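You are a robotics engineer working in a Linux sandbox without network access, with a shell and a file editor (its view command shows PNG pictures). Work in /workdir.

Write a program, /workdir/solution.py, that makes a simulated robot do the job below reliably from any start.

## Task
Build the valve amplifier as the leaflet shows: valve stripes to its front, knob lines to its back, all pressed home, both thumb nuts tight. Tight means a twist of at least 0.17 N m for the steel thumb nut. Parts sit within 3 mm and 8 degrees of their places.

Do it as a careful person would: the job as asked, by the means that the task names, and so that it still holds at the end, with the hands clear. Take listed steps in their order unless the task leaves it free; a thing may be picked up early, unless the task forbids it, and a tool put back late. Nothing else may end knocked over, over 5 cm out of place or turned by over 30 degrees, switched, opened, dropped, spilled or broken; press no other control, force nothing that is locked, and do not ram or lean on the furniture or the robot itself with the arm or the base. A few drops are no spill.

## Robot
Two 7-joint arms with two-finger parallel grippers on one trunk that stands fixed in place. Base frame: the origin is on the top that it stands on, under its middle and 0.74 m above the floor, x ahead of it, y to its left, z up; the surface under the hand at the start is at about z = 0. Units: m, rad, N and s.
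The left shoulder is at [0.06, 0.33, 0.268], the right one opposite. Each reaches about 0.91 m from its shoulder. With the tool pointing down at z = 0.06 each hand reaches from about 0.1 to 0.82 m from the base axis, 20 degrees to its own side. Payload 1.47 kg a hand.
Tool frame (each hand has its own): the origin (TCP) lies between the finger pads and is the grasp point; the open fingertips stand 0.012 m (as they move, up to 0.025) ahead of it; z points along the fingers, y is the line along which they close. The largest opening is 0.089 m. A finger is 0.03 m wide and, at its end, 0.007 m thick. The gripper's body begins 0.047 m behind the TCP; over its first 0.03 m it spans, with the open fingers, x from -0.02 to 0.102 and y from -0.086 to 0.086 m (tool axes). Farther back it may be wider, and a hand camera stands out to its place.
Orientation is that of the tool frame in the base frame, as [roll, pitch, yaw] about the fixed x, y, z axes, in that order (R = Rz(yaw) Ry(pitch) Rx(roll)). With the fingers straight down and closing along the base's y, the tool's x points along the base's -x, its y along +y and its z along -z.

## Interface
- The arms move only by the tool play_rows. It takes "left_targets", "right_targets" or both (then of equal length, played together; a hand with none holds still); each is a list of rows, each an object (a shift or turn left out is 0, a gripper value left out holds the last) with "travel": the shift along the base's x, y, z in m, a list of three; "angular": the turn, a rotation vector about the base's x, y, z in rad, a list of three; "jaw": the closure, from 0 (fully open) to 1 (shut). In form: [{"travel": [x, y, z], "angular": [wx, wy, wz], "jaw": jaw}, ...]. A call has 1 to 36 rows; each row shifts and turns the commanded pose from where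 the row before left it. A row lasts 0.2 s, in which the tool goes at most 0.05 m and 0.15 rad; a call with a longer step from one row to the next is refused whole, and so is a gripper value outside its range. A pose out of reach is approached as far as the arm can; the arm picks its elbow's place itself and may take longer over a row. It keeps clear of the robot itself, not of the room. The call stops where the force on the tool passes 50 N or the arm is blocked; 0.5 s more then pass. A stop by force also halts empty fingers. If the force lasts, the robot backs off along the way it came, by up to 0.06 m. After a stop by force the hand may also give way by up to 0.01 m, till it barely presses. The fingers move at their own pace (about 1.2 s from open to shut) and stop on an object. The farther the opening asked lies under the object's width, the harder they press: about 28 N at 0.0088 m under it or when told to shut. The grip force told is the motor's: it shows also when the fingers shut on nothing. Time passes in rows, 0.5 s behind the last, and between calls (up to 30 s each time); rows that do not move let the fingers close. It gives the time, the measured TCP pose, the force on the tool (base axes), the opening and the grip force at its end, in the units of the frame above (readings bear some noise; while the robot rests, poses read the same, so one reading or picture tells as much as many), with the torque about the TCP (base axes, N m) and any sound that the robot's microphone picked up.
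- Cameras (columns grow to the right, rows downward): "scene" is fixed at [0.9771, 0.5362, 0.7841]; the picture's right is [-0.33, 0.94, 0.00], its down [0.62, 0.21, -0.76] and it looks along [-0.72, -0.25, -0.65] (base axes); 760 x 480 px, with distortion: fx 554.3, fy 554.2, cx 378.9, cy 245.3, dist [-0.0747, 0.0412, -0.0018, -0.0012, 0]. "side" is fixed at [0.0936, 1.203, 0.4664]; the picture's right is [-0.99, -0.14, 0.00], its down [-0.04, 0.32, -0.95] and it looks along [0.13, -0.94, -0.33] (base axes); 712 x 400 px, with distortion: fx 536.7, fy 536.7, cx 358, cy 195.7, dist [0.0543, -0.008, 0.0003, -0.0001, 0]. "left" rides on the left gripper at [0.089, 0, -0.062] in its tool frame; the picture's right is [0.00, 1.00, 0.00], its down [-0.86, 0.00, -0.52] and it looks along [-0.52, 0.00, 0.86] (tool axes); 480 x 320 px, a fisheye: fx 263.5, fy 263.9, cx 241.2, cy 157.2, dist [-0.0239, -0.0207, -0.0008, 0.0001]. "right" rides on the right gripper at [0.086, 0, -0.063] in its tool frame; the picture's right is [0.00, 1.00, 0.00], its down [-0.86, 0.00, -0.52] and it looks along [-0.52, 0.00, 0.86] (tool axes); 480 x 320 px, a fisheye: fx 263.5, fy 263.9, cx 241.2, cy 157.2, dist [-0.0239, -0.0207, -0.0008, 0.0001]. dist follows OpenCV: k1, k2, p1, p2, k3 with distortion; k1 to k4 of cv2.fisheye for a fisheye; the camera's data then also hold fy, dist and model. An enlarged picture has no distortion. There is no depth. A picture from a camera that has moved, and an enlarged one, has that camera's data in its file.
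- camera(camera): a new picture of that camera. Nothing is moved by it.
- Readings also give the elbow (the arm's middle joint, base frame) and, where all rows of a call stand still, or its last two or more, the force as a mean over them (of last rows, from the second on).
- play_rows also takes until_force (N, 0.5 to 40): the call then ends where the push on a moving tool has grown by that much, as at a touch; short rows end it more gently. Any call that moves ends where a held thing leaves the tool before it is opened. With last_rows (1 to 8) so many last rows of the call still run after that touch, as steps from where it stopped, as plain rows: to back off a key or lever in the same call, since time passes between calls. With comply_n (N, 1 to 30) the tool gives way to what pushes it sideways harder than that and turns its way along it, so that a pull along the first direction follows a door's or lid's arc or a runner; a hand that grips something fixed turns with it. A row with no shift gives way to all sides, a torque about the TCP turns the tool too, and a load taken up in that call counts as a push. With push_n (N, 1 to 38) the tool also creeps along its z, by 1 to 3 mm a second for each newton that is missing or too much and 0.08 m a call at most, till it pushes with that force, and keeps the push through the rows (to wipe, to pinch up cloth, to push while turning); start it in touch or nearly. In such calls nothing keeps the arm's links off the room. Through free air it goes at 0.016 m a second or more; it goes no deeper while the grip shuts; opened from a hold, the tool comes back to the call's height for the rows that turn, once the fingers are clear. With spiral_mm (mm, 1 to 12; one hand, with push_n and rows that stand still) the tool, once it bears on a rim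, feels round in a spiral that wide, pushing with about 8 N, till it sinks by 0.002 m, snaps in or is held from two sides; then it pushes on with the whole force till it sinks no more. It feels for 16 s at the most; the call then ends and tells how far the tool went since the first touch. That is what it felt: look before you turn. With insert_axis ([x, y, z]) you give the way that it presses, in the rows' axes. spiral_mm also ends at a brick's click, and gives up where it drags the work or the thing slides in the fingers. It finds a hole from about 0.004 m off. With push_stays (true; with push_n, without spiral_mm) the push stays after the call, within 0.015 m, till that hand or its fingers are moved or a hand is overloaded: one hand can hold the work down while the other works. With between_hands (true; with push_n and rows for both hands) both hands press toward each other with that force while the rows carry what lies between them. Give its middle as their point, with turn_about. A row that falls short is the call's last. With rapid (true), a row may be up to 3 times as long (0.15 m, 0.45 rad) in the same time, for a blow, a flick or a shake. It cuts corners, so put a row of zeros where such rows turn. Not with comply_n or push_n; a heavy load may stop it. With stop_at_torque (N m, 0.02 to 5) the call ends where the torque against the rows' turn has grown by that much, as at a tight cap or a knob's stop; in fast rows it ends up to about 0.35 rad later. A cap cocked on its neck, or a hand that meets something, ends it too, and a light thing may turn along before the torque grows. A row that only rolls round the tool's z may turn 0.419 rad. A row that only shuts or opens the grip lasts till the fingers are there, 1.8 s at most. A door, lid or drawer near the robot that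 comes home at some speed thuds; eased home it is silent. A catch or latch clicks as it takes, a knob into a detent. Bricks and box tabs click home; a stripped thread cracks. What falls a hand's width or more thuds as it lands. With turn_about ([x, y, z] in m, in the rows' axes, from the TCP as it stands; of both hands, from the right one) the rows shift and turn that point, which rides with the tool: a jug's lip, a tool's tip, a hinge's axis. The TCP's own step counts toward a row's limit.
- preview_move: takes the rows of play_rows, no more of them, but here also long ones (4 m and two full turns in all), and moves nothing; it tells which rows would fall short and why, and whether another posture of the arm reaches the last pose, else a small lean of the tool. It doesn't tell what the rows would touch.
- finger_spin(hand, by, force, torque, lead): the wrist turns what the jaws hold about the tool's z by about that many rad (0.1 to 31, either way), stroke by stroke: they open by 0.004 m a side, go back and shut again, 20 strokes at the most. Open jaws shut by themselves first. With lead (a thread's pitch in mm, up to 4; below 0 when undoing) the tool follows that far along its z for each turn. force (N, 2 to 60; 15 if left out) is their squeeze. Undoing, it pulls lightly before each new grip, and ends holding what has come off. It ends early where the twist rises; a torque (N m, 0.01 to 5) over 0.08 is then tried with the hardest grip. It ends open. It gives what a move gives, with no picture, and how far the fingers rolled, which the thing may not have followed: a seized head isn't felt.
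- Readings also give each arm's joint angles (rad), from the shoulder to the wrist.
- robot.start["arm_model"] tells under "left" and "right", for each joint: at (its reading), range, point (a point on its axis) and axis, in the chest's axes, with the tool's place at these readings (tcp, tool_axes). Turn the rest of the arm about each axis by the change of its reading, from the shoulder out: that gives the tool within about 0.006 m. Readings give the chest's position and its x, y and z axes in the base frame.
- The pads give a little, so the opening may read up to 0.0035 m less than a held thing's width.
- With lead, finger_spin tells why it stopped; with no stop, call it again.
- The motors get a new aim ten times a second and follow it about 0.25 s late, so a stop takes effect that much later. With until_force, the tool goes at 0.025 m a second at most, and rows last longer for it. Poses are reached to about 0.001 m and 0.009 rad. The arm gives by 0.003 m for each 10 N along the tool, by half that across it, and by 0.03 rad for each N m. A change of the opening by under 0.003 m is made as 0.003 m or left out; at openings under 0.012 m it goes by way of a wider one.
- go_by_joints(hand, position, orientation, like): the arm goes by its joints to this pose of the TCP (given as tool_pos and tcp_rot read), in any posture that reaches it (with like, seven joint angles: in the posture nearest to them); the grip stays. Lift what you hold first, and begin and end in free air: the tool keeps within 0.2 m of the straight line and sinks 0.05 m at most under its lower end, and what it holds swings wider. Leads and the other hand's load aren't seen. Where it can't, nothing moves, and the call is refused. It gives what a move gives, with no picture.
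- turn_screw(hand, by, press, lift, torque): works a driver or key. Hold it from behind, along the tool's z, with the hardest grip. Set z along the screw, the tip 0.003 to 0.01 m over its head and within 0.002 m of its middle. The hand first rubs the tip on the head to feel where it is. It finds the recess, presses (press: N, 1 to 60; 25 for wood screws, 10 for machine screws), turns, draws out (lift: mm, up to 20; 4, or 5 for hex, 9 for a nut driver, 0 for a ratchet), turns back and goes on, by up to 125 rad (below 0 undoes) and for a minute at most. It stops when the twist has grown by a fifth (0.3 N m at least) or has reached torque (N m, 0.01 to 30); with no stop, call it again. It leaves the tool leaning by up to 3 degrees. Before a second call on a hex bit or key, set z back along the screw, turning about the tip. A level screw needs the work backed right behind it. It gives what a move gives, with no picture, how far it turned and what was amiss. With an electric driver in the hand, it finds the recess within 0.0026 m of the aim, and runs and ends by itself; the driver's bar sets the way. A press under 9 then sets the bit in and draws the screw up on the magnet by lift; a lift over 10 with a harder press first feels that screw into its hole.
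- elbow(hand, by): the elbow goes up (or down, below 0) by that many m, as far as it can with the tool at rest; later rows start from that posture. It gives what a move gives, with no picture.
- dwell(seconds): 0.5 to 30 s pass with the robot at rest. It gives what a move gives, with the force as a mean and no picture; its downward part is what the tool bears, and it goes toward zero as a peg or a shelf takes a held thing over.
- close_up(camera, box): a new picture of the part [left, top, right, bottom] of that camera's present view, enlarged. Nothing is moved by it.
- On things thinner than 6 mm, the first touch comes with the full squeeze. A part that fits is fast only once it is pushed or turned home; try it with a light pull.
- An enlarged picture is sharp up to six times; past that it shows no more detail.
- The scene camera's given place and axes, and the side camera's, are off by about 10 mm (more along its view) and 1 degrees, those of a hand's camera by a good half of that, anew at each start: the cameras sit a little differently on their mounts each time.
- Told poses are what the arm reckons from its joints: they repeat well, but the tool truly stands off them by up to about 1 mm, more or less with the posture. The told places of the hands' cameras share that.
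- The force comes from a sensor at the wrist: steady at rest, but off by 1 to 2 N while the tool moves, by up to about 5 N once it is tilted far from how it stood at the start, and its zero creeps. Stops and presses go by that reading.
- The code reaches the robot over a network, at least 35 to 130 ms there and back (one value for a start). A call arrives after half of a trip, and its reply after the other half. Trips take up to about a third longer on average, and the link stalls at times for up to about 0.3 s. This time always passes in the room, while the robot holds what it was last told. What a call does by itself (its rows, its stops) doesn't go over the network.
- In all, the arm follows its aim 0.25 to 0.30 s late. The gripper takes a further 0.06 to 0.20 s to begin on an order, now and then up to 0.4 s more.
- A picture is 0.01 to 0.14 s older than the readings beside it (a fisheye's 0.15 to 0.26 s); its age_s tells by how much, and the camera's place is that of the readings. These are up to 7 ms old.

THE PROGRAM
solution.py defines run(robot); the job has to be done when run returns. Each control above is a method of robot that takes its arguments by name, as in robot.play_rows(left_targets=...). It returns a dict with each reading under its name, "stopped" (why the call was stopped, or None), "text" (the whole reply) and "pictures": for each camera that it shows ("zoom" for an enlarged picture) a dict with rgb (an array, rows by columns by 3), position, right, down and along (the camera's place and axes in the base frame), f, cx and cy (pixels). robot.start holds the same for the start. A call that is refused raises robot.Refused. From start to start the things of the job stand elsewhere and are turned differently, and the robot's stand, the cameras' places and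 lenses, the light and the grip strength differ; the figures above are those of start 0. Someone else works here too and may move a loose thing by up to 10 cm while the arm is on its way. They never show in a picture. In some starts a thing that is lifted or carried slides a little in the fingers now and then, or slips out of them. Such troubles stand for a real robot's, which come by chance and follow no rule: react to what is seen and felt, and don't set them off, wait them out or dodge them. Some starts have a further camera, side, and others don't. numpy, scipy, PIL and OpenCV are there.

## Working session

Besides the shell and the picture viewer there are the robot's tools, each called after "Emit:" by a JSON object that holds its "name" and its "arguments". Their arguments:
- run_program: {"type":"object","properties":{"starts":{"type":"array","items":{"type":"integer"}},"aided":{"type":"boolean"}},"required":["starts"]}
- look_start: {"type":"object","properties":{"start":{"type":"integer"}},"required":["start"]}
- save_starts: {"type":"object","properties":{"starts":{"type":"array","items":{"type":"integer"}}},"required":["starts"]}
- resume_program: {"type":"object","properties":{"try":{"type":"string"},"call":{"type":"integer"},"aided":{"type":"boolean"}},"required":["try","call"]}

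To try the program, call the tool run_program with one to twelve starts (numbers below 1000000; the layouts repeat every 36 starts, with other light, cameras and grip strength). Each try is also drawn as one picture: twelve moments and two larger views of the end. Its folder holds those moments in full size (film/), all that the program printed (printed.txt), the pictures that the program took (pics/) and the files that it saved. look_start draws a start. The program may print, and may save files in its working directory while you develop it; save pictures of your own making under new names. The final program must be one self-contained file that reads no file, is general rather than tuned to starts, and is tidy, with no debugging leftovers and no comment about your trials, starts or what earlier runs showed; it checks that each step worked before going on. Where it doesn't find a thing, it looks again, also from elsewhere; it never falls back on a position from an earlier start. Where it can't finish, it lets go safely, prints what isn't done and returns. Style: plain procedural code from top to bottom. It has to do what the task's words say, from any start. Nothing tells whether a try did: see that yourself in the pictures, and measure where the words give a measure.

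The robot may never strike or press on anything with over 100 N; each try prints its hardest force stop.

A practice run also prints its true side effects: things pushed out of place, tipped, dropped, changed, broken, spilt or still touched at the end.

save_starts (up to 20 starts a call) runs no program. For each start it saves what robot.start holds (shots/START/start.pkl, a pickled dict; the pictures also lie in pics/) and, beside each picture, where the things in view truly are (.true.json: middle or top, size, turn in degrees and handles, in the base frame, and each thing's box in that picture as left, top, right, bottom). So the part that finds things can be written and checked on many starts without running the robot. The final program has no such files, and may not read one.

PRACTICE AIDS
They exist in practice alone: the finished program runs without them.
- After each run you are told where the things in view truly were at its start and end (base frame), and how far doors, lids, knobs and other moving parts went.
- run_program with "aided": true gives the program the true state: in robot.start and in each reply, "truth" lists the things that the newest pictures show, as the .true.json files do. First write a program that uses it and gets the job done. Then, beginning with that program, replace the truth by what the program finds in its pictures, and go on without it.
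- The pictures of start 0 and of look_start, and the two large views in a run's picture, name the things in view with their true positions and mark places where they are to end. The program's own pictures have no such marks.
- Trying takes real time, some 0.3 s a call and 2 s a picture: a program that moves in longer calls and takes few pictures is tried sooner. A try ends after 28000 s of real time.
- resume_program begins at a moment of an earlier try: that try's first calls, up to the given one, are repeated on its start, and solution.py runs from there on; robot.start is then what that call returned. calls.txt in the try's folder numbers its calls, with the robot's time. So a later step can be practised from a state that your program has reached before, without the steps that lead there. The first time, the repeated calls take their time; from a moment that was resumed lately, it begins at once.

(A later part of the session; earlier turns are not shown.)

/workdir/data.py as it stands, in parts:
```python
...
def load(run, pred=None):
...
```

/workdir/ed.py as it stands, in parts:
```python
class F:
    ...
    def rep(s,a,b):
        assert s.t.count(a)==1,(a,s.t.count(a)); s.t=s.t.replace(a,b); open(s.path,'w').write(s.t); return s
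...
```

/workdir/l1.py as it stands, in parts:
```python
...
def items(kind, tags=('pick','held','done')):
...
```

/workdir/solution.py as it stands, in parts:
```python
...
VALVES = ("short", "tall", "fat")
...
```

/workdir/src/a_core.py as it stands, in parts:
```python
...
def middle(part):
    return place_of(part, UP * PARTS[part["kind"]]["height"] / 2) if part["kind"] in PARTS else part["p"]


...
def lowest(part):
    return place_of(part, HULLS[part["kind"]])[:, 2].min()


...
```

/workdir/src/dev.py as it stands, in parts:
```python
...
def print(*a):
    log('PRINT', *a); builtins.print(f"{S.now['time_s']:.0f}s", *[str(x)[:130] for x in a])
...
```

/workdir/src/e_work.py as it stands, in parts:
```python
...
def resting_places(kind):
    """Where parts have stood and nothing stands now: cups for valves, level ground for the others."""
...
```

```bash
cd /workdir && cat src/e_work.py
```

```text
# ---------------------------------------------------------------- picking up

CLEAR_MARK = 0.42


def extent(part):
    """The two ends of the part's axis."""
    return place_of(part, [[0, 0, 0], [0, 0, PARTS[part["kind"]]["height"]]])


def close_look(hand, part, margin):
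    kind = part["kind"]
    return zoom(hand, extent(part), PARTS[kind]["radius"] + (0.04 if kind == "guard" else margin))


def forget(part):
    S.loose = [t for t in S.loose if t is not part]
    S.last_seen[part["kind"]] = middle(part)


def examine(hand, part):
    """Brings what is known of a loose part up to date from close by."""
    view = screened(close_look(hand, part, 0.018), part)
    tilt = 0.02 if is_upright(part) else 0.1
    seen = locate(view, [part], 0.014, [0.002, 0.002, 0.004, tilt, tilt, max(tilt, 0.03)])
    if seen["score"] < CONVINCING - 0.04:
        forget(part)
        raise Setback(f"the {part['kind']} is not where it was")
    level = min((0.0, BOARD + 0.001 * (part["kind"] in VALVES), DECK), key=lambda z: abs(z - seen["p"][2]))
    if is_upright(seen) and abs(level - seen["p"][2]) < 0.004:
        ray = middle(seen) - view["at"]
        seen = shifted(seen, ray * (level - seen["p"][2]) / ray[2])
    part.update(seen)
    return view


def hold_pose(part, psi, lean):
    """The TCP's place for holding an upright part."""
    p = part["p"] + UP * (PARTS[part["kind"]]["grip"] - PAD) - PAD * orient(psi, lean)[:, 2]
    return np.r_[p[:2], max(p[2], 0.027)]


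def hover_height(kind):
    return max(0.045, PARTS[kind]["height"] - PARTS[kind]["grip"] + 0.05)


def choose_grasp(part, seat):
    """The cost, the hand, its headings at the part and at the seat, and its lean."""
    kind = part["kind"]
    goal, cloud, width = seated(kind, seat), obstacles(part), PARTS[kind]["width"]
    angles = np.radians(np.arange(0, 360, 10))
    pick_psi, seat_psi = heading(part["R"][:, 0]) + angles, heading(goal["R"][:, 0]) + angles
    rules = np.zeros((36, 36))
    if kind in MARKED:
        rules += 1000 * (1 - np.eye(36))
    if kind in VALVES:
        rules += 3 * np.maximum(0, abs(wrap(angles + np.pi / 2)) - 0.8)
    if kind == "guard":
        rules += 1000 * (np.arange(36) % 18 + np.arange(36)[:, None] % 18)
    options = []
    for hand in S.calibrated:
        cramped = kind not in VALVES and min(apart(t["p"], S.shoulder[hand]) for t in (part, goal)) < 0.2
        for lean in (0.0, -0.12, -0.24) if cramped else (0.0,):
            at_part, at_seat = (
                np.array([awkwardness(hand, cloud[apart(cloud, t["p"]) < 0.22], hold_pose(t, psi, lean), psi, lean,
                                      width + spare) for psi in psis])
                for t, psis, spare in ((part, pick_psi, 0.016), (goal, seat_psi, 0.008)))
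            winding = abs(wrist_turn(hand, part["p"], pick_psi)[:, None] - wrist_turn(hand, goal["p"], seat_psi))
            if apart(S.aim[hand][0], part["p"]) < 0.03:
                at_part += 0.3 * abs(wrap(pick_psi - attitude(hand)[0]))
            cost = rules + at_part[:, None] + at_seat + 0.15 * winding - 2 * lean + 0.3 * (hand in S.parked)
            i, j = np.unravel_index(cost.argmin(), cost.shape)
            options.append((cost[i, j], hand, pick_psi[i], seat_psi[j], lean))
    return min(options)


def pick_upright(part, seat):
    """Hovers over a part until its place and its mark are certain, and takes it as the seat needs it."""
    kind = part["kind"]
    _, hand, psi, seat_psi, lean = choose_grasp(part, seat)
    for _ in range(6):
        spot, viewer = hold_pose(part, psi, lean), (hand, psi)
        travel(hand, spot + UP * hover_height(kind), psi, lean, PARTS[kind]["width"] + 0.02)
        view = examine(hand, part)
        marked, contrast = read_mark(view, part) if kind in MARKED else (part, 1.0)
        part["R"] = marked["R"] if contrast > CLEAR_MARK else part["R"] @ turn(UP * 1.6)
        _, hand, psi, seat_psi, lean = choose_grasp(part, seat)
        same_view = hand == viewer[0] and (kind not in VALVES or abs(wrap(psi - viewer[1])) < 0.6)
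        if contrast > CLEAR_MARK and same_view and apart(spot, hold_pose(part, psi, lean)) < 0.008:
            part["R"] = turn(UP * (psi - seat_psi + heading(S.chassis["R"][:, 0])))
            return take(hand, part, hold_pose(part, psi, lean), psi, lean)
    raise Setback(f"the mark on the {kind} does not show")


def take(hand, part, p, psi, lean):
    """Goes down round a part, grips it and lifts it."""
    kind = part["kind"]
    width = PARTS[kind]["width"]
    travel(hand, p + UP * hover_height(kind), psi, lean, width + 0.02)
    touched = feel_along(hand, p - S.aim[hand][0], 5, 0.004)
    blocked = touched and tool(hand)[0][2] > p[2] + 0.008
    unloaded = upward_force(hand) if not touched else 0.0
    if not blocked:
        set_fingers(hand, 0.0)
    if blocked or abs(opening(hand) - width) > 0.004:
        set_fingers(hand, max(width, opening(hand)) + 0.012)
        S.failed_grips.append(middle(part))
        forget(part)
        raise Setback(f"the fingers missed the {kind}")
    p, R = tool(hand)
    load = thing(kind, (part["p"] - p) @ R, R.T @ part["R"])
    S.held[hand] = shifted(load, middle(load) * [0, -1, 0])
    forget(part)
    S.vacated.append(part)
    rise(hand, p[2] + 0.022, 0.008)
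    if unloaded - upward_force(hand) > (3.5 if kind == "guard" else 2.2):
        work_loose(hand, p, unloaded)


def work_loose(hand, p, unloaded):
    feel_along(hand, p - S.aim[hand][0], 6)
    let_go(hand)
    raise Setback("something came up with it")


def holds(hand):
    load = S.held[hand]
    return load is not None and abs(opening(hand) - PARTS[load["kind"]]["width"]) < 0.005


def inspect_load(hand, mark=True):
    """Sees how the part sits between the fingers now; tells how clearly its mark shows."""
    if not holds(hand):
        raise Setback("the part has left the fingers")
    p, R = tool(hand)
    kind = S.held[hand]["kind"]
    for _ in range(3):
        expected = carried(hand)
        view = close_look(hand, expected, 0.01)
        swung = [shifted(expected, 0, R[:, 1] * tilt) for tilt in (-0.15, 0.15, -0.3, 0.3)]
        slide, tilt = {"guard": (0.002, 0.015)}.get(kind, (0.0002, 0.15 * PARTS[kind]["height"] + 0.003))
        seen = track(view, expected, [0.001 + slide, slide, 0.0002, 0.002, 0.002, tilt], 0.02, swung, R.T[[0, 2, 1]])
        if seen["score"] < 0.2:
            raise Setback(f"the {kind} does not show between the fingers")
        contrast = 0.0
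        if kind in MARKED and mark:
            marked, contrast = read_mark(view, seen, 0.5)
            seen = marked if contrast > CLEAR_MARK else seen
        S.held[hand] = thing(kind, (seen["p"] - p) @ R, R.T @ seen["R"])
        if np.linalg.norm(middle(seen) - middle(expected)) < 0.005:
            break
    return contrast


def let_go(hand, spare=0.009):
    part = carried(hand)
    set_fingers(hand, PARTS[part["kind"]]["width"] + spare)
    S.held[hand] = None
    S.last_seen[part["kind"]] = middle(part)
    return part


# ---------------------------------------------------------------- standing up what has toppled

def righting_lean(load):
    """The lean at which the hand holds its load upright."""
    return np.arctan2(load["R"][0, 2], -load["R"][2, 2])


def resting_places(kind):
    """Where parts have stood and nothing stands now: cups for valves, level ground for the others."""
    places = []
    for part in S.vacated:
        cup = part["kind"] in VALVES and is_upright(part)
        level = not is_upright(part) or part["kind"] in ("knob", "cap", "shield") or part["kind"] == kind
        place = np.r_[middle(part)[:2], lowest(part)]
        if (cup if kind in VALVES else level and not cup) and place[2] < 0.03:
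            places.append(place)
    return [p for p in places if not is_taken(thing(kind, p, np.eye(3)))]


def release_pose(load, place, psi):
    """The TCP, lean, remaining tilt and fall for leaving the load at a place, as upright as the hand can."""
    width = PARTS[load["kind"]]["width"]
    wanted = righting_lean(load)
    lean = np.clip(wanted, -0.6, 1.25 if PARTS[load["kind"]]["height"] > 0.03 else 1.1)
    R = orient(psi, lean)
    part = thing(load["kind"], R @ load["p"], R @ load["R"])
    p = place - np.r_[part["p"][:2], lowest(part)]
    fall = max(0.0, 0.002 - (p[2] - place[2]) - underside(lean, width))
    return p + fall * UP, lean, abs(wanted - lean), fall


def ways_to_release(hand, load, cloud, places):
    """Costs, places and headings for leaving the load upright, the best first."""
    kind, ways = load["kind"], []
    for place, psi in product(places, np.radians(np.arange(0, 360, 20))):
        p, lean, tilt, fall = release_pose(load, place, psi)
        cost = 4 * tilt + 200 * fall + 100 * (tilt > (0.04 if kind in VALVES else 0.25 if kind == "shield" else 9))
        if cost < 100:
            cost += tilted_awkwardness(hand, cloud, p, psi, lean, PARTS[kind]["width"] + 0.014)
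        ways.append((cost, place, psi))
    return sorted(ways, key=lambda way: way[0])


def toppled_holds(part):
    """Poses of the hand round a toppled part, each with the part as the hand would then hold it."""
    kind = part["kind"]
    height, floor = PARTS[kind]["height"], lowest(part)
    ends = [part] + [shifted(part, 0, part["R"][:, 1] * np.pi)] * (kind == "shield")
    stations = (0.045, 0.058) if kind in VALVES else (0.033, 0.043) if kind == "shield" else (height / 2,)
    psis = np.arange(0, 2 * np.pi, np.pi if abs(part["R"][2, 2]) < 0.95 else np.pi / 4)
    for end, along, psi, lean, x in product(ends, stations, psis + heading(part["R"][:, 2]),
                                            (-0.6, -0.48, -0.34, -0.15, 0.0, 0.45, 0.8, 1.0, 1.1), (-0.007, 0.0, 0.007)):
        R, point = orient(psi, lean), place_of(end, UP * along)
        p = point - R @ [x, 0, 0.01]
        p[2] = max(p[2], floor + 0.002 - underside(lean, PARTS[kind]["width"]))
        across, _, ahead = (point - p) @ R
        if abs(across) < 0.009 and ahead < 0.02 and (x == 0 or height < 0.03):
            yield end, p, psi, lean, thing(kind, (end["p"] - p) @ R, R.T @ end["R"])


def choose_toppled_hold(part):
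    """The cost, the hand, the part by the end that is to go up, and the pose for gripping it."""
    kind = part["kind"]
    own_place = [np.r_[middle(part)[:2], lowest(part)]] * (kind not in VALVES and lowest(part) < 0.03)
    places = resting_places(kind) + own_place
    if not places:
        raise Setback(f"there is no place to stand the {kind} up")
    around, others, holds = obstacles(), obstacles(part), []
    for hand, (end, p, psi, lean, load) in product(S.calibrated, toppled_holds(part)):
        _, _, tilt, fall = release_pose(load, places[0], 0.0)
        if tilt < 0.25 or PARTS[kind]["height"] < 0.03:
            cost = tilted_awkwardness(hand, around, p, psi, lean, PARTS[kind]["width"] + 0.018)
            holds.append((cost + 4 * tilt + 200 * fall, cost, hand, end, p, psi, lean, load))
    options = [(cost + ways_to_release(hand, load, others, places)[0][0], hand, end, p, psi, lean)
               for _, cost, hand, end, p, psi, lean, load in sorted(holds, key=lambda hold: hold[0])[:4]]
    return min(options, key=lambda option: option[0])


def pick_toppled(part):
    """Takes a toppled part with the hand leaning, so that the opposite lean stands it up."""
    kind = part["kind"]
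    for _ in range(3):
        cost, hand, end, p, psi, lean = choose_toppled_hold(part)
        if cost >= 100:
            raise Setback(f"the hand cannot get round the {kind} as it lies")
        part.update(end)
        travel(hand, p + UP * hover_height(kind), psi, lean, PARTS[kind]["width"] + 0.02)
        expected = dict(part)
        examine(hand, part)
        shift, skew = middle(part) - middle(expected), wrap(heading(part["R"][:, 2]) - heading(expected["R"][:, 2]))
        skew *= abs(part["R"][2, 2]) < 0.95
        if np.linalg.norm(shift) < 0.007 and abs(skew) < 0.25:
            p = middle(part) + turn(UP * skew) @ (p - middle(expected))
            return take(hand, part, p, psi + skew, lean)
    raise Setback(f"the {kind} does not lie still")


def put_down(hand):
    """Leaves the load standing on a free place, to be taken again from above."""
    kind = S.held[hand]["kind"]
    for cost, place, psi in ways_to_release(hand, S.held[hand], obstacles(), resting_places(kind))[:4]:
        p, lean, _, _ = release_pose(S.held[hand], place, psi)
        if cost < 100 and succeeds(travel, hand, p + 0.04 * UP - 0.035 * compass(psi) * (kind in VALVES), psi, lean):
            break
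    else:
        raise Setback(f"there is no way to put the {kind} down")
    if kind in VALVES:
        cup = thing("cup", place, np.eye(3))
        view = zoom(hand, place + 0.012 * UP, 0.03)
        view["screens"].append((carried(hand), BOXES[kind]))
        cup = locate(screened(view), [cup], 0.012, [0.002, 0.002, 0.0005, 0, 0, 0])
        place = np.r_[cup["p"][:2], place[2]] if cup["score"] > CONVINCING else place
    inspect_load(hand, False)
    p, lean, _, fall = release_pose(S.held[hand], place, psi)
    move(hand, [(p + 0.04 * UP, psi, lean), (p + 0.018 * UP, psi, lean)], 0.015)
    feel_along(hand, -UP * (0.018 if fall else 0.024), 3, 0.0015)
    if kind in VALVES and not sinks_to(hand, place[2]):
        raise Setback(f"the {kind} does not go into the cup")
    part = let_go(hand, 0.016)
    S.loose.append(thing(kind, np.r_[part["p"][:2], place[2]], turn(UP * heading(S.chassis["R"][:, 0]))))
    rise(hand, p[2] + 0.06, 0.012)


# ---------------------------------------------------------------- fitting

def carry_pose(hand, seat, lift=0.0):
    """The pose that holds the load upright over its seat, and turned as the leaflet shows it."""
    load = S.held[hand]
    lean = righting_lean(load)
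    psi = heading(S.chassis["R"][:, 0]) - heading(orient(0.0, lean) @ load["R"][:, 0])
    return place_of(S.chassis, seat) + lift * UP - orient(psi, lean) @ load["p"], psi, lean


def can_be_fitted(hand, seat):
    """Whether the load can go onto its seat the way it is held."""
    kind = S.held[hand]["kind"]
    p, psi, lean = carry_pose(hand, seat)
    return (not is_tilted(lean) and is_upright(S.vacated[-1])
            and awkwardness(hand, obstacles(), p, psi, lean, PARTS[kind]["width"] + 0.004) < 20)


def recheck_chassis(hand, spot):
    """The chassis as a picture of the part of it round a spot shows it."""
    view = screened(zoom(hand, spot, 0.055))
    if S.held[hand]:
        view["screens"].append((carried(hand), BOXES[S.held[hand]["kind"]]))
    seen = track(view, S.chassis, [0.0005, 0.0005, 0, 0, 0, 0.002], 0.006)
    return seen if seen["score"] > CONVINCING else None


def refind_chassis():
    view = look_at(place_of(S.chassis, [[-0.16, 0, DECK], [0.16, 0, DECK]]), 0.08)
    guesses = [shifted(S.chassis, 0, UP * yaw) for yaw in np.arange(-0.5, 0.51, 0.05)]
    spread = [0.003, 0.003, 0, 0, 0, 0.02]
    seen = best_of([track(screened(view), S.chassis, spread, 0.02), locate(view, guesses, 0.1, spread, 8)])
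    if seen["score"] < CONVINCING - 0.04:
        raise Setback("the chassis does not show")
    S.chassis = seen


def aim_at_stud(hand, seat):
    stud = thing("stud", place_of(S.chassis, [*seat[:2], GUARD_TOP]), np.eye(3))
    view = zoom(hand, stud["p"] + 0.006 * UP, 0.015)
    view["screens"].append((carried(hand), BOXES["nut"]))
    seen = locate(view, [stud], 0.004, [0.002, 0.002, 0, 0, 0, 0])
    if seen["score"] > CONVINCING:
        S.chassis = shifted(S.chassis, seen["p"] - stud["p"])


def is_down(hand, level):
    """Whether the load's foot is at this level rather than on the rim over it."""
    return abs(carried(hand)["p"][2] - level) < 0.4 * min(PARTS[S.held[hand]["kind"]]["entry"], 0.013)


def sinks_to(hand, level):
    """Eases the load from a rim down to a level, feeling for the hole if need be."""
    for _ in range(3):
        height = carried(hand)["p"][2] - level
        if height > 0.002:
            feel_along(hand, -UP * (height + 0.006), 9, max(0.001, height / 20))
        if is_down(hand, level) or height < 0 or not holds(hand):
            break
        play(hand, [{}] * 8, push_n=8, spiral_mm=4, insert_axis=[0, 0, -1])
    return is_down(hand, level) and holds(hand)


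def lower_onto(hand, seat):
    """Brings the load over its seat, lines it up by sight and lowers it by touch."""
    kind = S.held[hand]["kind"]
    entry = PARTS[kind]["entry"]
    for _ in range(4):
        hover = carry_pose(hand, seat, entry + 0.02)
        travel(hand, *hover)
        inspect_load(hand)
        if not can_be_fitted(hand, seat):
            raise Setback("the part has shifted too far in the fingers")
        chassis = recheck_chassis(hand, place_of(S.chassis, seat) + UP * entry)
        if chassis is None:
            refind_chassis()
            continue
        S.chassis = chassis if kind != "guard" else S.chassis
        if kind == "nut":
            aim_at_stud(hand, seat)
        if np.linalg.norm(carry_pose(hand, seat, entry + 0.02)[0] - hover[0]) < 0.005:
            break
    else:
        raise Setback("the part cannot be lined up with its seat")
    move(hand, [carry_pose(hand, seat, entry + 0.004)], 0.008)
    touched = feel_along(hand, -UP * (entry + 0.012), 3, 0.0015)
    if not is_down(hand, seat[2]):
        inspect_load(hand)
    beside = apart(carried(hand)["p"], place_of(S.chassis, seat)) > 0.003
    if beside or not touched or not sinks_to(hand, seat[2]):
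        raise Setback("the part does not go down onto its seat")


def straighten(hand, seat):
    """Centres the entered part and turns its mark right."""
    for _ in range(3):
        inspect_load(hand)
        p, psi, lean = carry_pose(hand, seat)
        here, skew = S.aim[hand][0], abs(wrap(psi - attitude(hand)[0]))
        if skew > 0.03 or apart(p, here) > 0.001:
            move(hand, [(np.r_[p[:2], here[2]], psi, lean)], 0.004)
        if skew < 0.06:
            return


def press_home(hand, seat):
    """Pushes until the part is heard to snap in."""
    kind = S.held[hand]["kind"]
    for force in (25, 30, 35):
        if S.snapped:
            return
        if kind in MARKED:
            straighten(hand, seat)
        play(hand, [{}] * 8, push_n=force, insert_axis=[0, 0, -1])
        if not S.snapped:
            regrip(hand, seat)
    if not S.snapped:
        raise Setback("the part does not snap in")


def regrip(hand, seat):
    """Lets the entered part right itself, and takes hold of it squarely again."""
    psi, lean = attitude(hand)
    part = let_go(hand, 0.008)
    part = thing(part["kind"], np.r_[place_of(S.chassis, seat)[:2], part["p"][2]], turn(UP * heading(part["R"][:, 0])))
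    move(hand, [(hold_pose(part, psi, lean), psi, lean)], 0.004)
    set_fingers(hand, 0.0)
    p, R = tool(hand)
    S.held[hand] = thing(part["kind"], (part["p"] - p) @ R, R.T @ part["R"])


def tighten(hand, seat):
    """Spins the nut down until the wrist feels the twist, and sees that it has come down."""
    let_go(hand)
    centre, home = place_of(S.chassis, seat), (*seat[:2], GUARD_TOP + 0.0005)
    for strokes_done in range(7):
        move(hand, [(np.r_[centre[:2], 0.196], attitude(hand)[0], 0.0)], 0.008)
        reply = act("finger_spin", hand=hand, by=31, force=15, torque=0.25, lead=1.0)
        S.aim[hand] = tool(hand)
        if reply["stopped"] or strokes_done > 2:
            nut = inspect_seat(hand, "nut", home)
            if nut["score"] < CONVINCING:
                raise Setback("the nut is not on its stud")
            if "torque" in (reply["stopped"] or "") and nut["p"][2] < home[2] + 0.004:
                return
    S.loose.append(nut)
    raise Setback("the nut does not come tight")


def inspect_seat(hand, kind, seat):
    """The part as it shows on its seat once the hand is off it."""
    rise(hand, seat[2] + PARTS[kind]["height"] + 0.05, 0.02)
    rest(hand)
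    if kind in SNAPPING:
        S.chassis = recheck_chassis(hand, place_of(S.chassis, seat)) or S.chassis
    goal = seated(kind, seat)
    view = screened(close_look(hand, goal, 0.02), S.chassis)
    seen = track(view, goal, [0.001, 0.001, 0.002, 0.02, 0.02, 0.01], 0.006)
    marked, contrast = read_mark(view, seen, 0.6) if kind in MARKED else (seen, 0.0)
    return marked if contrast > CLEAR_MARK else seen


def correct_mark(hand, kind, seat):
    """Checks the line or stripe of a part that is home, and turns the part if that is off."""
    for _ in range(3):
        skew = wrap(heading(inspect_seat(hand, kind, seat)["R"][:, 0]) - heading(S.chassis["R"][:, 0]))
        if abs(skew) < 0.1:
            return
        psi, lean = attitude(hand)
        feel_along(hand, hold_pose(seated(kind, seat), psi, lean) - S.aim[hand][0], 5, 0.004)
        set_fingers(hand, 0.0)
        play(hand, [{"angular": [0.0, 0.0, -skew / 8]}] * 8, stop_at_torque=0.3)
        set_fingers(hand, PARTS[kind]["width"] + 0.009)
    print(f"The mark on the {kind} may be askew.")


def fit_load(hand, seat):
    """Puts the load in its place, makes it fast and checks the result."""
    kind = S.held[hand]["kind"]
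    S.snapped = False
    try:
        lower_onto(hand, seat)
        if kind in SNAPPING:
            press_home(hand, seat)
    except Setback:
        if not (S.snapped and kind in SNAPPING):
            raise
    if kind == "nut":
        return tighten(hand, seat)
    if S.held[hand]:
        let_go(hand)
    if kind in MARKED:
        return succeeds(correct_mark, hand, kind, seat)
    seen = inspect_seat(hand, kind, seat)
    if kind in SNAPPING:
        return
    if seen["score"] < CONVINCING:
        raise Setback(f"the {kind} does not show on its seat")
    ends = [[-0.145, 0, 0], [0.145, 0, 0]] if kind == "guard" else [[0, 0, 0]]
    if abs(place_of(seen, ends)[:, 2] - seat[2]).max() > 0.005:
        S.loose.append(seen)
        raise Setback(f"the {kind} is not down on its seat")


# ---------------------------------------------------------------- the job

def next_part(kind):
    """The part of this kind to use next; one that stands comes first."""
    if not any(t["kind"] == kind for t in S.loose):
        search_for(kind)
    parts = [t for t in S.loose if t["kind"] == kind]
    if not parts:
        raise Setback(f"no {kind} is to be found")
    return min(parts, key=lambda t: apart(t["p"], S.chassis["p"]) + (not is_upright(t)))


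def recover():
    """After a setback: notes what the hands still hold, lifts them clear and finds the chassis again."""
    for hand in HANDS:
        S.aim[hand] = tool(hand)
        if S.held[hand] and not holds(hand):
            let_go(hand)
        if hand not in S.parked:
            rise(hand, S.aim[hand][0][2] + 0.02, 0.005)
            rise(hand, 0.25)


def carry_out(name, kind, seat):
    for _ in range(10):
        try:
            hand = next((h for h in HANDS if S.held[h]), None)
            if hand is None:
                part = next_part(kind)
                pick_upright(part, seat) if is_upright(part) else pick_toppled(part)
            elif can_be_fitted(hand, seat):
                return fit_load(hand, seat)
            else:
                put_down(hand)
        except Setback as setback:
            print(f"{name}: {setback}")
            recover()
    raise Setback(f"the {name} would not go on")


def run(robot):
    begin(robot)
    try:
        survey()
        for step in STEPS:
            carry_out(*step)
            S.fitted.append(step)
    except Setback as setback:
        print("Stopped:", setback)
    for hand in HANDS:
        succeeds(park, hand)
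    undone = [name for name, _, _ in STEPS[len(S.fitted):]]
    print("Not done: " + ", ".join(undone) if undone else "The amplifier is built.")
```

```bash
cd /workdir && cat src/dev.py mock.py off.py ed.py p.sh data.py
```

```text
# ======== development wrapper ========
import pickle, sys, time, traceback, builtins, re
_LOG = open('log.txt', 'w')
_PICS = open('pics.pkl', 'wb')
_N = [0]
TRUTH = {}
NAMES = {'cream knob': 'knob', 'red lamp cap': 'cap', 'short valve': 'short', 'tall valve': 'tall', 'fat valve': 'fat', 'valve shield': 'shield', 'valve guard': 'guard', 'steel thumb nut': 'nut', 'amplifier chassis': 'chassis'}
def _true(kind, p):
    out = []
    for t in TRUTH.get('last') or []:
        if NAMES.get(t['name']) == kind:
            c = np.array(t['centre']); out.append((np.linalg.norm(c - p), c, t['yaw'], t['tilt']))
    return min(out, key=lambda a: a[0]) if out else None
def _desc(t):
    if not t or 'kind' not in t: return 'nothing'
    m = middle(t); tilt = np.degrees(np.arccos(np.clip(t['R'][2, 2], -1, 1))); yaw = np.degrees(heading(t['R'][:, 0]))
    s = f"{t['kind']} sc {t.get('score', 0):.2f} at {m.round(4).tolist()} yaw {yaw:.0f} tilt {tilt:.0f}"
    tr = _true(t['kind'], m)
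    if tr:
        e = (m - tr[1]) * 1000 * ([1, 1, 0] if t['kind'] == 'chassis' else 1)
        s += f" ERR {e.round(1).tolist()} yaw {np.degrees(wrap(np.radians(yaw - tr[2]))):.1f} truetilt {tr[3]}"
    return s
def log(*a):
    builtins.print(f"[{S.now['time_s']:.0f}s c{_N[0]}]", *[np.round(x, 4).tolist() if isinstance(x, (np.ndarray, np.floating, float)) else x for x in a], file=_LOG, flush=True)
def print(*a):
    log('PRINT', *a); builtins.print(f"{S.now['time_s']:.0f}s", *[str(x)[:130] for x in a])
def _stack(skip):
    return [f.name for f in traceback.extract_stack()[:-2] if f.name not in skip + ('run', 'carry_out', 'succeeds', '<module>', '<listcomp>', 'wrapped') and not f.name.startswith('_')]
_act, _snapshot, _run = act, snapshot, run
def act(control, **a):
    if control == 'finger_spin' and NOSPIN: return dict(stopped='torque')
    _N[0] += 1
    r = _act(control, **a)
    if 'truth' in r: TRUTH['last'] = r['truth']
    if control not in ('camera', 'close_up', 'preview_move'):
        h = a.get('hand') or ('left' if 'left_targets' in a else 'right')
        extra = ' '.join(l for l in r['text'].split('\n') if not l.startswith(('left_', 'right_', 'chest', 'time_s', 'stops so far')) and 'joints allow' not in l)
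        extra = re.sub(r'the commanded pose.*|stopped in row \d+ \(\w+ hand\):', '', extra).replace('the force on the tool changed by as much as was asked', 'TOUCH').replace('tool went since the first touch', 'went')
        log(' .', '/'.join(_stack(('play', 'move'))[-2:]), h[0], r[h + '_tool_pos'], 'F', r[h + '_wrist_force'], 'w', r[h + '_gripper_width'], 'q3,7', r[h + '_joint angles'][2], r[h + '_joint angles'][6], extra[:230])
    return r
def snapshot(hand, box=None):
    v = _snapshot(hand, box)
    d = dict(v, cache={}, rgb=cv2.imencode('.png', v['rgb'])[1], truth=TRUTH.get('last'), stack=_stack(('zoom', 'close_look')), call=_N[0], time=S.now['time_s'], opening=opening(hand),
             state=dict(trim=dict(S.trim), chassis=S.chassis, leaflet=S.leaflet, loose=S.loose, fitted=S.fitted, held=S.held, vacated=S.vacated, calibrated=S.calibrated))
    pickle.dump(d, _PICS); _PICS.flush()
    return v
def _wrap(name, after):
    f = globals()[name]
    def wrapped(*a, **k):
        r = f(*a, **k); after(r, *a); return r
    globals()[name] = wrapped
_wrap('confirmed', lambda r, g: log('CONFIRMED', _desc(r), 'guess %.2f' % g['score']))
_wrap('calibrate', lambda r, h: log('CALIB', h, S.trim[h] * 1000, _desc(S.chassis)))
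_wrap('recognise', lambda r, v, g: log('RECOGNISE', g['kind'], 'T' * g['toppled'], '%.2f' % g['score'], middle(g).round(3), '->', _desc(r)))
_wrap('survey', lambda r: log('STOCK', sorted(t['kind'] + '(T)' * (not is_upright(t)) for t in S.loose), 'leaflet', S.leaflet and S.leaflet['p'], 'cpu', time.process_time()))
_wrap('examine', lambda r, h, p: log('EXAMINE', _desc(p)))
_wrap('read_mark', lambda r, *a: log('  mark %.2f yaw %.1f' % (r[1], np.degrees(heading(r[0]['R'][:, 0])))))
_wrap('choose_grasp', lambda r, p, s: log('  grasp', r[0], r[1], np.degrees(r[2:4]).round(), r[4]))
_wrap('choose_toppled_hold', lambda r, p: log('  HOLD', r[0], r[1], r[3], np.degrees(r[4:]).round()))
_wrap('inspect_load', lambda r, h, *a: log('LOAD', _desc(carried(h)), 'in tool', S.held[h]['p'] * 1000))
_wrap('recheck_chassis', lambda r, *a: log('CHASSIS', _desc(r)))
_wrap('inspect_seat', lambda r, h, k, s: log('SEAT', _desc(r), 'MISS', (local(seated(k, s), r['p']) * 1000).round(1), 'skew %.1f' % np.degrees(wrap(heading(r['R'][:, 0]) - heading(S.chassis['R'][:, 0])))))
_wrap('carry_out', lambda r, n, k, s: log('DONE', n, 'snap' * S.snapped))
def run(robot):
    t0 = time.time()
    pickle.dump({k: v for k, v in robot.start.items()}, open('start.pkl', 'wb'))
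    try:
        _run(robot)
    finally:
        log('END cpu', time.process_time(), 'real', time.time() - t0)
NOSPIN = False
"""kinematic mock with truth perception: exercises the flow's logic and the planners"""
from off import *
import json
boot('c_shapes','d_find','e_work')
def layout(s):
    T={}
    for f in glob.glob(f'shots/{s}/pics/*.true.json'):
        d=json.load(open(f)); d=d if isinstance(d,list) else d.get('things') or d.get('truth')
        for t in true_things(d): T[t['kind'],tuple(t['p'].round(2))]=t
    return list(T.values())
class Mock(Fake):
    def __init__(s): s.start=start(RUNS[0]); s.now=dict(s.start); s.t=0
    def put(s,h,p,R):
        s.now=dict(s.now,text='heard: snap' if s.snap else '',stopped=s.stop); s.now[h+'_tool_pos']=list(p); s.now[h+'_tcp_rot']=Rotation.from_matrix(R).as_euler('xyz')
        psi=heading(R[:,1])+np.pi/2; lean=np.arctan2(R[:,2]@compass(psi),-R[2,2]); q,ok=posture(h,p,psi,lean); s.now[h+'_joint angles']=list(q)
        if not ok: print('   IK fail',h,p.round(3),round(psi,2),round(lean,2))
        return s.now
    def go_by_joints(s,hand,position,orientation,like): s.snap=s.stop=None; s.t+=4; return s.put(hand,np.array(position),Rotation.from_euler('xyz',orientation).as_matrix())
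    def finger_spin(s,**k): return dict(stopped='torque',text='')
    def play_rows(s,**k):
        h='left' if 'left_targets' in k else 'right'; p,R=S.aim[h]; s.snap='push_n' in k; s.stop=None; rows=k[h+'_targets']; s.t+=.5+.2*len(rows); assert 1<=len(rows)<=36; json.dumps(k)
        for r in rows:
            assert np.linalg.norm(r.get('travel',0))<=.05 and np.linalg.norm(r.get('angular',0))<=.15
            p,R=p+r.get('travel',0.),turn(r.get('angular',np.zeros(3)))@R
            if 'jaw' in r: s.now[h+'_gripper_width']=(1-r['jaw'])*OPEN if r['jaw']<1 else PARTS[s.kind]['width'] if s.kind else 0
        if 'until_force' in k and S.held[h]: p=p+UP*(.008 if s.caller()=='lower_onto' else .006); s.stop='touch'
        return s.put(h,p,R)
    def caller(s):
        import traceback; return traceback.extract_stack()[-6].name
def zoom(*a): return dict(screens=[],at=np.array([0,0,1.]))
screened=lambda v,*a:v
def examine(h,p): S.robot.kind=p['kind']
read_mark=lambda v,p,*a:(p,1.)
inspect_load=lambda *a:1.
recheck_chassis=lambda *a:S.chassis
aim_at_stud=lambda *a:None
track=locate=lambda v,p,*a:dict(p[0] if isinstance(p,list) else p,score=1.)
def search_for(k): print('search',k)
def say(name,fmt):
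    f=globals()[name]
    def w(*a):
        t=time.time(); r=f(*a); fmt(r,time.time()-t,*a); return r
    globals()[name]=w
def setup(s):
    R=Mock(); R.kind=None; begin(R); T=layout(s)
    S.chassis=[t for t in T if t['kind']=='chassis'][0]; S.leaflet=([t for t in T if t['kind']=='leaflet']+[None])[0]; S.loose=[t for t in T if t['kind'] in PARTS]
    S.calibrated=[h for h in HANDS if apart(S.chassis['p'],S.shoulder[h])<.53]; return R
if __name__=='__main__':
  say('take',lambda r,t,h,part,p,psi,lean:print(f"{h[0]}:{part['kind']} {np.degrees(wrist_turn(h,p,psi)):.0f}/{lean:.2f}",end=' '))
  say('lower_onto',lambda r,t,h,seat:print(f"-> {np.degrees(wrist_turn(h,S.aim[h][0],attitude(h)[0])):.0f} c{awkwardness(h,obstacles(),S.aim[h][0],*attitude(h),opening(h)+.008):.1f} |",end=' '))
  say('choose_toppled_hold',lambda r,t,p:print(f"\n  HOLD {r[0]:.1f} {t:.1f}s",end=' '))
  say('put_down',lambda r,t,h:print(f"PUT {S.loose[-1]['p'].round(2)} {np.degrees(wrist_turn(h,S.aim[h][0],attitude(h)[0])):.0f}/{attitude(h)[1]:.2f} {t:.1f}s"))
  for s in map(int,sys.argv[1:]):
    R=setup(s); t0=time.time(); print('==',s)
    try:
        for step in STEPS: carry_out(*step); S.fitted.append(step)
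    except Setback as e: print('STOP',e)
    print('\n cpu %.0f sim %.0f'%(time.time()-t0,R.t))
"""offline harness: exec the sources, give helpers"""
import sys, time
from data import *
def boot(*files):
    G = sys.modules['__main__'].__dict__
    for f in ('a_core', 'b_vision') + files: exec(compile(open(f'/workdir/src/{f}.py').read(), f, 'exec'), G)
    src = open('/workdir/src/aided.py').read(); exec(src[:src.index('def absorb')], G)
    G['log'] = print
    return G
class Fake:
    class Refused(Exception): pass
    def __init__(s, run): s.start = start(run)
def draw(view, parts, G=None, col=(0, 255, 0), img=None):
    G = sys.modules['__main__'].__dict__
    img = view['rgb'].copy() if img is None else img
    for p in parts:
        e = G['visible_edges'](view, p)
        if len(e):
            for u, v in G['project'](view, G['place_of'](p, e[:, 0])): img[int(round(v)), int(round(u))] = col
    return img
def prep(v, T=None):
    G = sys.modules['__main__'].__dict__
    v['cache'] = {}
    if 'opening' in v: v['screens'] = [(v['tool'], G['finger_boxes'](v['opening']))]
    return G['retrimmed'](v, T[v['run'], v['hand']]) if T else v
RUNS = [f'015_start{s}' for s in (36, 38, 39, 42, 43, 51, 52, 55, 57, 60, 62, 70)]
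class F:
    def __init__(s,name): s.path='/workdir/src/'+name+'.py'; s.t=open(s.path).read()
    def rep(s,a,b):
        assert s.t.count(a)==1,(a,s.t.count(a)); s.t=s.t.replace(a,b); open(s.path,'w').write(s.t); return s
    def fn(s,name,new):
        import re
        m=re.search(r'^def '+name+r'\(.*?(?=^\S(?<!\))|\Z)',s.t,re.S|re.M); a=m.start()
        m2=re.compile(r'\n\n\n(?=\S)|\Z').search(s.t,a); tail=s.t[m2.start():]
        s.t=s.t[:a]+new.strip('\n')+(tail if tail else '\n') if new else s.t[:a]+tail[3:]
        open(s.path,'w').write(s.t); return s
p () 
{ 
    awk -v a=$2 -v b=$3 '{match($2,/c[0-9]+/); n=substr($2,RSTART+1,RLENGTH-1)+0; if(n>=a&&n<=b) print}' runs/$1/log.txt | sed 's/the commanded pose.*//; s/stopped in row [0-9]* (left hand)://' | cut -c1-${4:-230};
    echo
}
import pickle, glob, cv2, numpy as np
def load(run, pred=None):
    out = []
    with open(f'/workdir/runs/{run}/pics.pkl', 'rb') as f:
        while True:
            try: d = pickle.load(f)
            except Exception: break
            if pred is None or pred(d):
                d['rgb'] = cv2.imdecode(d['rgb'], 1); d['run'] = run; out.append(d)
    return out
def start(run): return pickle.load(open(f'/workdir/runs/{run}/start.pkl', 'rb'))
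def sheet(imgs, cols, w, out='/workdir/v/a.png', labels=None):
    T = []
    for i, im in enumerate(imgs):
        im = cv2.resize(im, (w, int(round(w * im.shape[0] / im.shape[1]))), interpolation=cv2.INTER_AREA if im.shape[1] > w else cv2.INTER_CUBIC)
        if labels is not None:
            im = im.copy()
            for j, l in enumerate(str(labels[i]).split('\n')):
                cv2.putText(im, l, (2, 11 + 12 * j), 0, .38, (0, 0, 0), 3); cv2.putText(im, l, (2, 11 + 12 * j), 0, .38, (255, 255, 0), 1)
        T.append(im)
    h = max(t.shape[0] for t in T); rows = (len(T) + cols - 1) // cols
    M = np.zeros((rows * h, cols * w, 3), np.uint8)
    for i, t in enumerate(T): M[i // cols * h:i // cols * h + t.shape[0], i % cols * w:i % cols * w + w] = t
    cv2.imwrite(out, M[..., ::-1])
```

View /workdir/start0/pics/000_scene.png

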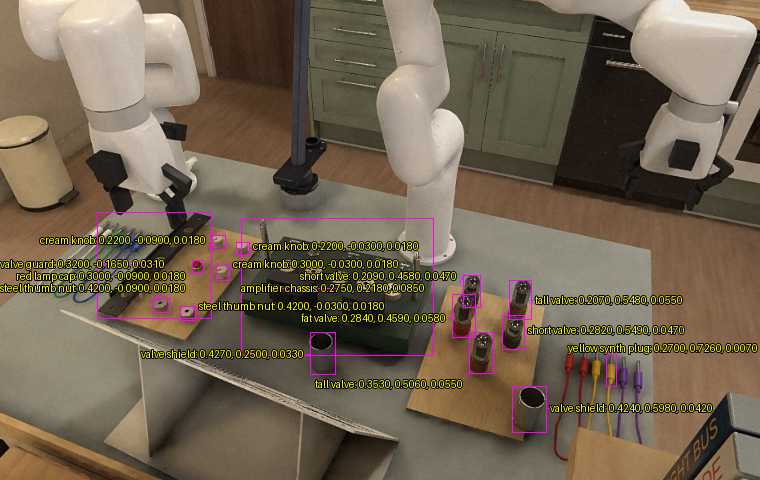

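```bash
cd /workdir && python3 - <<'E'
from ed import F
F('e_work').rep('''own_place = [np.r_[middle(part)[:2], lowest(part)]] * (kind not in VALVES and lowest(part) < 0.03)
    places = resting_places(kind) + own_place
''','''places = resting_places(kind)
    if kind not in VALVES and lowest(part) < 0.03:
        places.append(np.r_[middle(part)[:2], lowest(part)])
''')
E
sed -n 1,40p src/aided.py; timeout 500 python3 mock.py 2 4 16 2>&1 | tail -60
```

```text
NAMES = {'cream knob': 'knob', 'red lamp cap': 'cap', 'short valve': 'short', 'tall valve': 'tall', 'fat valve': 'fat', 'valve shield': 'shield', 'valve guard': 'guard', 'steel thumb nut': 'nut', 'amplifier chassis': 'chassis', 'amplifier leaflet': 'leaflet'}
def true_things(T=None):
    out = []
    for t in (T if T is not None else TRUTH['last']):
        k = NAMES.get(t['name'])
        if not k: continue
        R = turn(UP * np.radians(t['yaw'])); c = np.array(t['centre'])
        if k == 'chassis': p = c * [1, 1, 0]
        elif k == 'leaflet': p = c * [1, 1, 0] - R[:, 1] * .0965; R = R @ turn([1.1, 0, 0])
        else:
            if t['tilt'] > 30: R = R @ turn([0, np.radians(t['tilt']), 0])
            p = c - R[:, 2] * PARTS[k]['height'] / 2
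        out.append(thing(k, p, R, tilt=t['tilt']))
    return out
def absorb(skip=None):
    for t in true_things():
        if t['kind'] == 'chassis':
            if S.chassis and apart(S.chassis['p'], t['p']) > .002: log('CHASSIS MOVED', S.chassis['p'], t['p'])
            S.chassis = t
        elif t['kind'] == 'leaflet': S.leaflet = t
        elif middle(t)[2] < .062 and not any(apart(middle(t), middle(o)) < .012 for o in S.loose): S.loose.append(t)
def scan(hand, centre, psi, zooms=True):
    take_turn(hand); lean = .32
    R = orient(psi, lean); p = np.r_[centre[:2], .45] - R @ S.mount[hand][0]
    if hand in S.parked or S.aim[hand][0][2] < .3 or apart(S.aim[hand][0], p) > .3 or abs(wrap(attitude(hand)[0] - psi)) > 1: swing(hand, p, psi, lean)
    move(hand, [(p, psi, lean)], width=0.)
    if opening(hand) > .005: set_fingers(hand, 0)
    S.tag = 'survey'; snapshot(hand); absorb(); T = true_things()
    for u in (55, 225): snapshot(hand, [u, 0, u + 200, 200]); absorb()
    view = camera_at(hand, *tool(hand))
    for t in T if zooms else ():
        if t['kind'] in ('leaflet',): continue
        c = middle(t) if t['kind'] != 'chassis' else place_of(t, UP * .065); uv = project(view, c)
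        if 70 < uv[0] < 410 and 12 < uv[1] < 190:
            S.tag = ('near', t['kind'], c)
            if t['kind'] == 'chassis': zoom(hand, place_of(t, [[-.12, 0, .065], [.12, 0, .065]]), .02)
            elif t['kind'] == 'guard': zoom(hand, place_of(t, [[-.16, 0, 0], [.16, 0, 0]]), .03)
            else: zoom(hand, c + np.random.randn(3) * .004, .06)
   IK fail left [0.243 0.257 0.084] 0.51 -0.0
l:knob -1/0.00 -> 24 c1.4 | l:cap 72/0.00 -> 77 c1.8 |    IK fail left [0.215 0.455 0.078] 2.36 -0.0
   IK fail left [0.215 0.455 0.078] 2.36 -0.0
   IK fail left [0.215 0.455 0.1  ] 2.36 -0.0
l:short 96/0.00 -> 114 c1.3 | l:short 17/0.00 -> 106 c0.0 | l:shield -144/0.00 -> -106 c1.8 | 
  HOLD 0.0 1.9s l:shield 66/-0.60 PUT [ 0.29 -0.08  0.01] -101/0.97 0.5s
l:shield -101/0.00 -> -104 c1.8 | l:tall 65/0.00 -> 136 c0.0 | l:tall 66/0.00 -> 145 c0.1 | l:fat 106/0.00 -> 143 c0.1 | l:guard 64/0.00 -> 116 c0.0 | l:nut 87/0.00 -> 85 c2.3 | l:nut -39/0.00 -> -43 c2.3 | 
 cpu 10 sim 388
== 4
l:knob 27/-0.12    IK fail left [0.231 0.324 0.084] 0.09 -0.12
-> 7 c2.1 |    IK fail left [0.231 0.324 0.084] 0.09 -0.12
   IK fail left [0.231 0.324 0.084] 0.09 -0.12
l:knob 86/-0.12    IK fail left [0.226 0.271 0.084] -0.26 -0.12
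-> 5 c1.9 |    IK fail left [0.226 0.271 0.084] -0.26 -0.12
   IK fail left [0.226 0.271 0.084] -0.26 -0.12
l:knob 20/0.00    IK fail left [0.219 0.218 0.1  ] -0.61 -0.0
   IK fail left [0.219 0.218 0.084] -0.61 -0.0
-> 0 c1.8 |    IK fail left [0.219 0.218 0.084] -0.61 -0.0
   IK fail left [0.219 0.218 0.084] -0.61 -0.0
l:cap 51/0.00 -> 46 c1.8 |    IK fail left [0.209 0.451 0.078] 2.36 -0.0
   IK fail left [0.209 0.451 0.078] 2.36 -0.0
   IK fail left [0.209 0.451 0.1  ] 2.36 -0.0
l:short 96/0.00 -> 108 c1.3 | l:short 17/0.00 -> 101 c0.0 | l:shield -108/0.00 -> -112 c1.8 | 
  HOLD 0.0 2.1s l:shield -114/-0.60 PUT [ 0.3  -0.03  0.01] 118/0.97 0.6s
l:shield 122/0.00 -> 121 c1.8 | l:tall 66/0.00 -> 133 c0.0 | l:tall 75/0.00 -> 153 c0.6 | l:fat 107/0.00 -> 141 c0.0 | l:guard 63/0.00 -> 113 c0.0 | l:nut -100/0.00 -> -102 c2.3 | l:nut -44/0.00 -> -44 c2.3 | 
 cpu 10 sim 390
== 16
l:knob -12/-0.12    IK fail left [0.233 0.316 0.1  ] -0.8 -0.12
   IK fail left [0.233 0.316 0.084] -0.8 -0.12
-> -41 c2.3 |    IK fail left [0.233 0.316 0.084] -0.8 -0.12
   IK fail left [0.233 0.316 0.084] -0.8 -0.12
l:knob 87/-0.12    IK fail left [0.219 0.266 0.084] -0.45 -0.12
-> -4 c2.1 |    IK fail left [0.219 0.266 0.084] -0.45 -0.12
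   IK fail left [0.219 0.266 0.084] -0.45 -0.12
l:knob 149/-0.12 -> 13 c1.8 | l:cap 41/0.00 -> 41 c1.8 |    IK fail left [0.215 0.455 0.078] 2.36 -0.0
   IK fail left [0.215 0.455 0.078] 2.36 -0.0
   IK fail left [0.215 0.455 0.1  ] 2.36 -0.0
l:short 96/0.00 -> 101 c1.3 | l:short 47/0.00 -> 124 c0.0 | l:shield -74/0.00 -> -79 c1.8 | l:shield -63/0.00 -> -66 c1.8 | l:tall 65/0.00 -> 127 c0.0 | 
  HOLD 100.3 0.8s second tall valve: the hand cannot get round the tall as it lies

  HOLD 100.3 0.8s second tall valve: the hand cannot get round the tall as it lies

  HOLD 100.3 0.8s second tall valve: the hand cannot get round the tall as it lies

  HOLD 100.3 0.8s second tall valve: the hand cannot get round the tall as it lies

  HOLD 100.3 0.8s second tall valve: the hand cannot get round the tall as it lies

  HOLD 100.3 0.8s second tall valve: the hand cannot get round the tall as it lies

  HOLD 100.3 0.8s second tall valve: the hand cannot get round the tall as it lies

  HOLD 100.3 0.8s second tall valve: the hand cannot get round the tall as it lies

  HOLD 100.3 0.8s second tall valve: the hand cannot get round the tall as it lies

  HOLD 100.3 0.8s second tall valve: the hand cannot get round the tall as it lies
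STOP the second tall valve would not go on

 cpu 14 sim 262
```

```bash
cd /workdir && python3 - <<'E'
import json,glob
for s in (2,4,5,7,10,16,17,19,21,24,34,35):
    T={}
    for f in glob.glob(f'shots/{s}/pics/*.true.json'):
        d=json.load(open(f)); d=d if isinstance(d,list) else d.get('things') or d.get('truth')
        for t in d:
            if t.get('tilt',0)>3 and ('valve' in t['name']): T[t['name'],tuple(t['centre'])]={k:v for k,v in t.items() if k!='box'}
    for t in T.values(): print(s,t)
E
ls shots/16/pics
```

```text
2 {'name': 'valve shield', 'centre': [0.511, 0.518, 0.019], 'size': [0.039, 0.039, 0.066], 'yaw': 89.0, 'tilt': 90, 'foot_top_z': [-0.005, 0.043]}
4 {'name': 'valve shield', 'centre': [0.507, 0.511, 0.019], 'size': [0.039, 0.039, 0.066], 'yaw': -93.0, 'tilt': 90, 'foot_top_z': [-0.005, 0.043]}
5 {'name': 'valve shield', 'centre': [0.458, 0.129, 0.02], 'size': [0.039, 0.039, 0.066], 'yaw': -175.0, 'tilt': 90, 'foot_top_z': [-0.008, 0.047]}
7 {'name': 'valve shield', 'centre': [0.517, 0.583, 0.02], 'size': [0.039, 0.039, 0.066], 'yaw': 86.0, 'tilt': 90, 'foot_top_z': [-0.008, 0.047]}
10 {'name': 'valve shield', 'centre': [0.426, 0.357, 0.02], 'size': [0.039, 0.039, 0.066], 'yaw': 2.0, 'tilt': 90, 'foot_top_z': [-0.007, 0.046]}
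16 {'name': 'tall valve', 'centre': [0.251, 0.529, 0.024], 'size': [0.032, 0.032, 0.09], 'yaw': -20.0, 'tilt': 91, 'foot_top_z': [0.001, 0.048]}
17 {'name': 'valve shield', 'centre': [0.407, 0.641, 0.022], 'size': [0.039, 0.039, 0.066], 'yaw': 177.0, 'tilt': 84, 'foot_top_z': [-0.005, 0.049]}
21 {'name': 'valve shield', 'centre': [0.513, 0.613, 0.019], 'size': [0.039, 0.039, 0.066], 'yaw': -59.0, 'tilt': 90, 'foot_top_z': [-0.009, 0.046]}
21 {'name': 'valve shield', 'centre': [0.363, 0.667, 0.023], 'size': [0.039, 0.039, 0.066], 'yaw': 2.0, 'tilt': 90, 'foot_top_z': [-0.005, 0.05]}
24 {'name': 'tall valve', 'centre': [0.364, 0.46, 0.025], 'size': [0.032, 0.032, 0.09], 'yaw': 164.0, 'tilt': 91, 'foot_top_z': [0.008, 0.041]}
34 {'name': 'valve shield', 'centre': [0.466, 0.345, 0.019], 'size': [0.039, 0.039, 0.066], 'yaw': 4.0, 'tilt': 90, 'foot_top_z': [-0.005, 0.043]}
35 {'name': 'valve shield', 'centre': [0.335, 0.667, 0.023], 'size': [0.039, 0.039, 0.066], 'yaw': 178.0, 'tilt': 90, 'foot_top_z': [-0.005, 0.051]}
000_left.json
000_left.png
000_left.true.json
000_right.json
000_right.png
000_right.true.json
000_scene.json
000_scene.png
000_scene.true.json
000_side.json
000_side.png
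000_side.true.json
```

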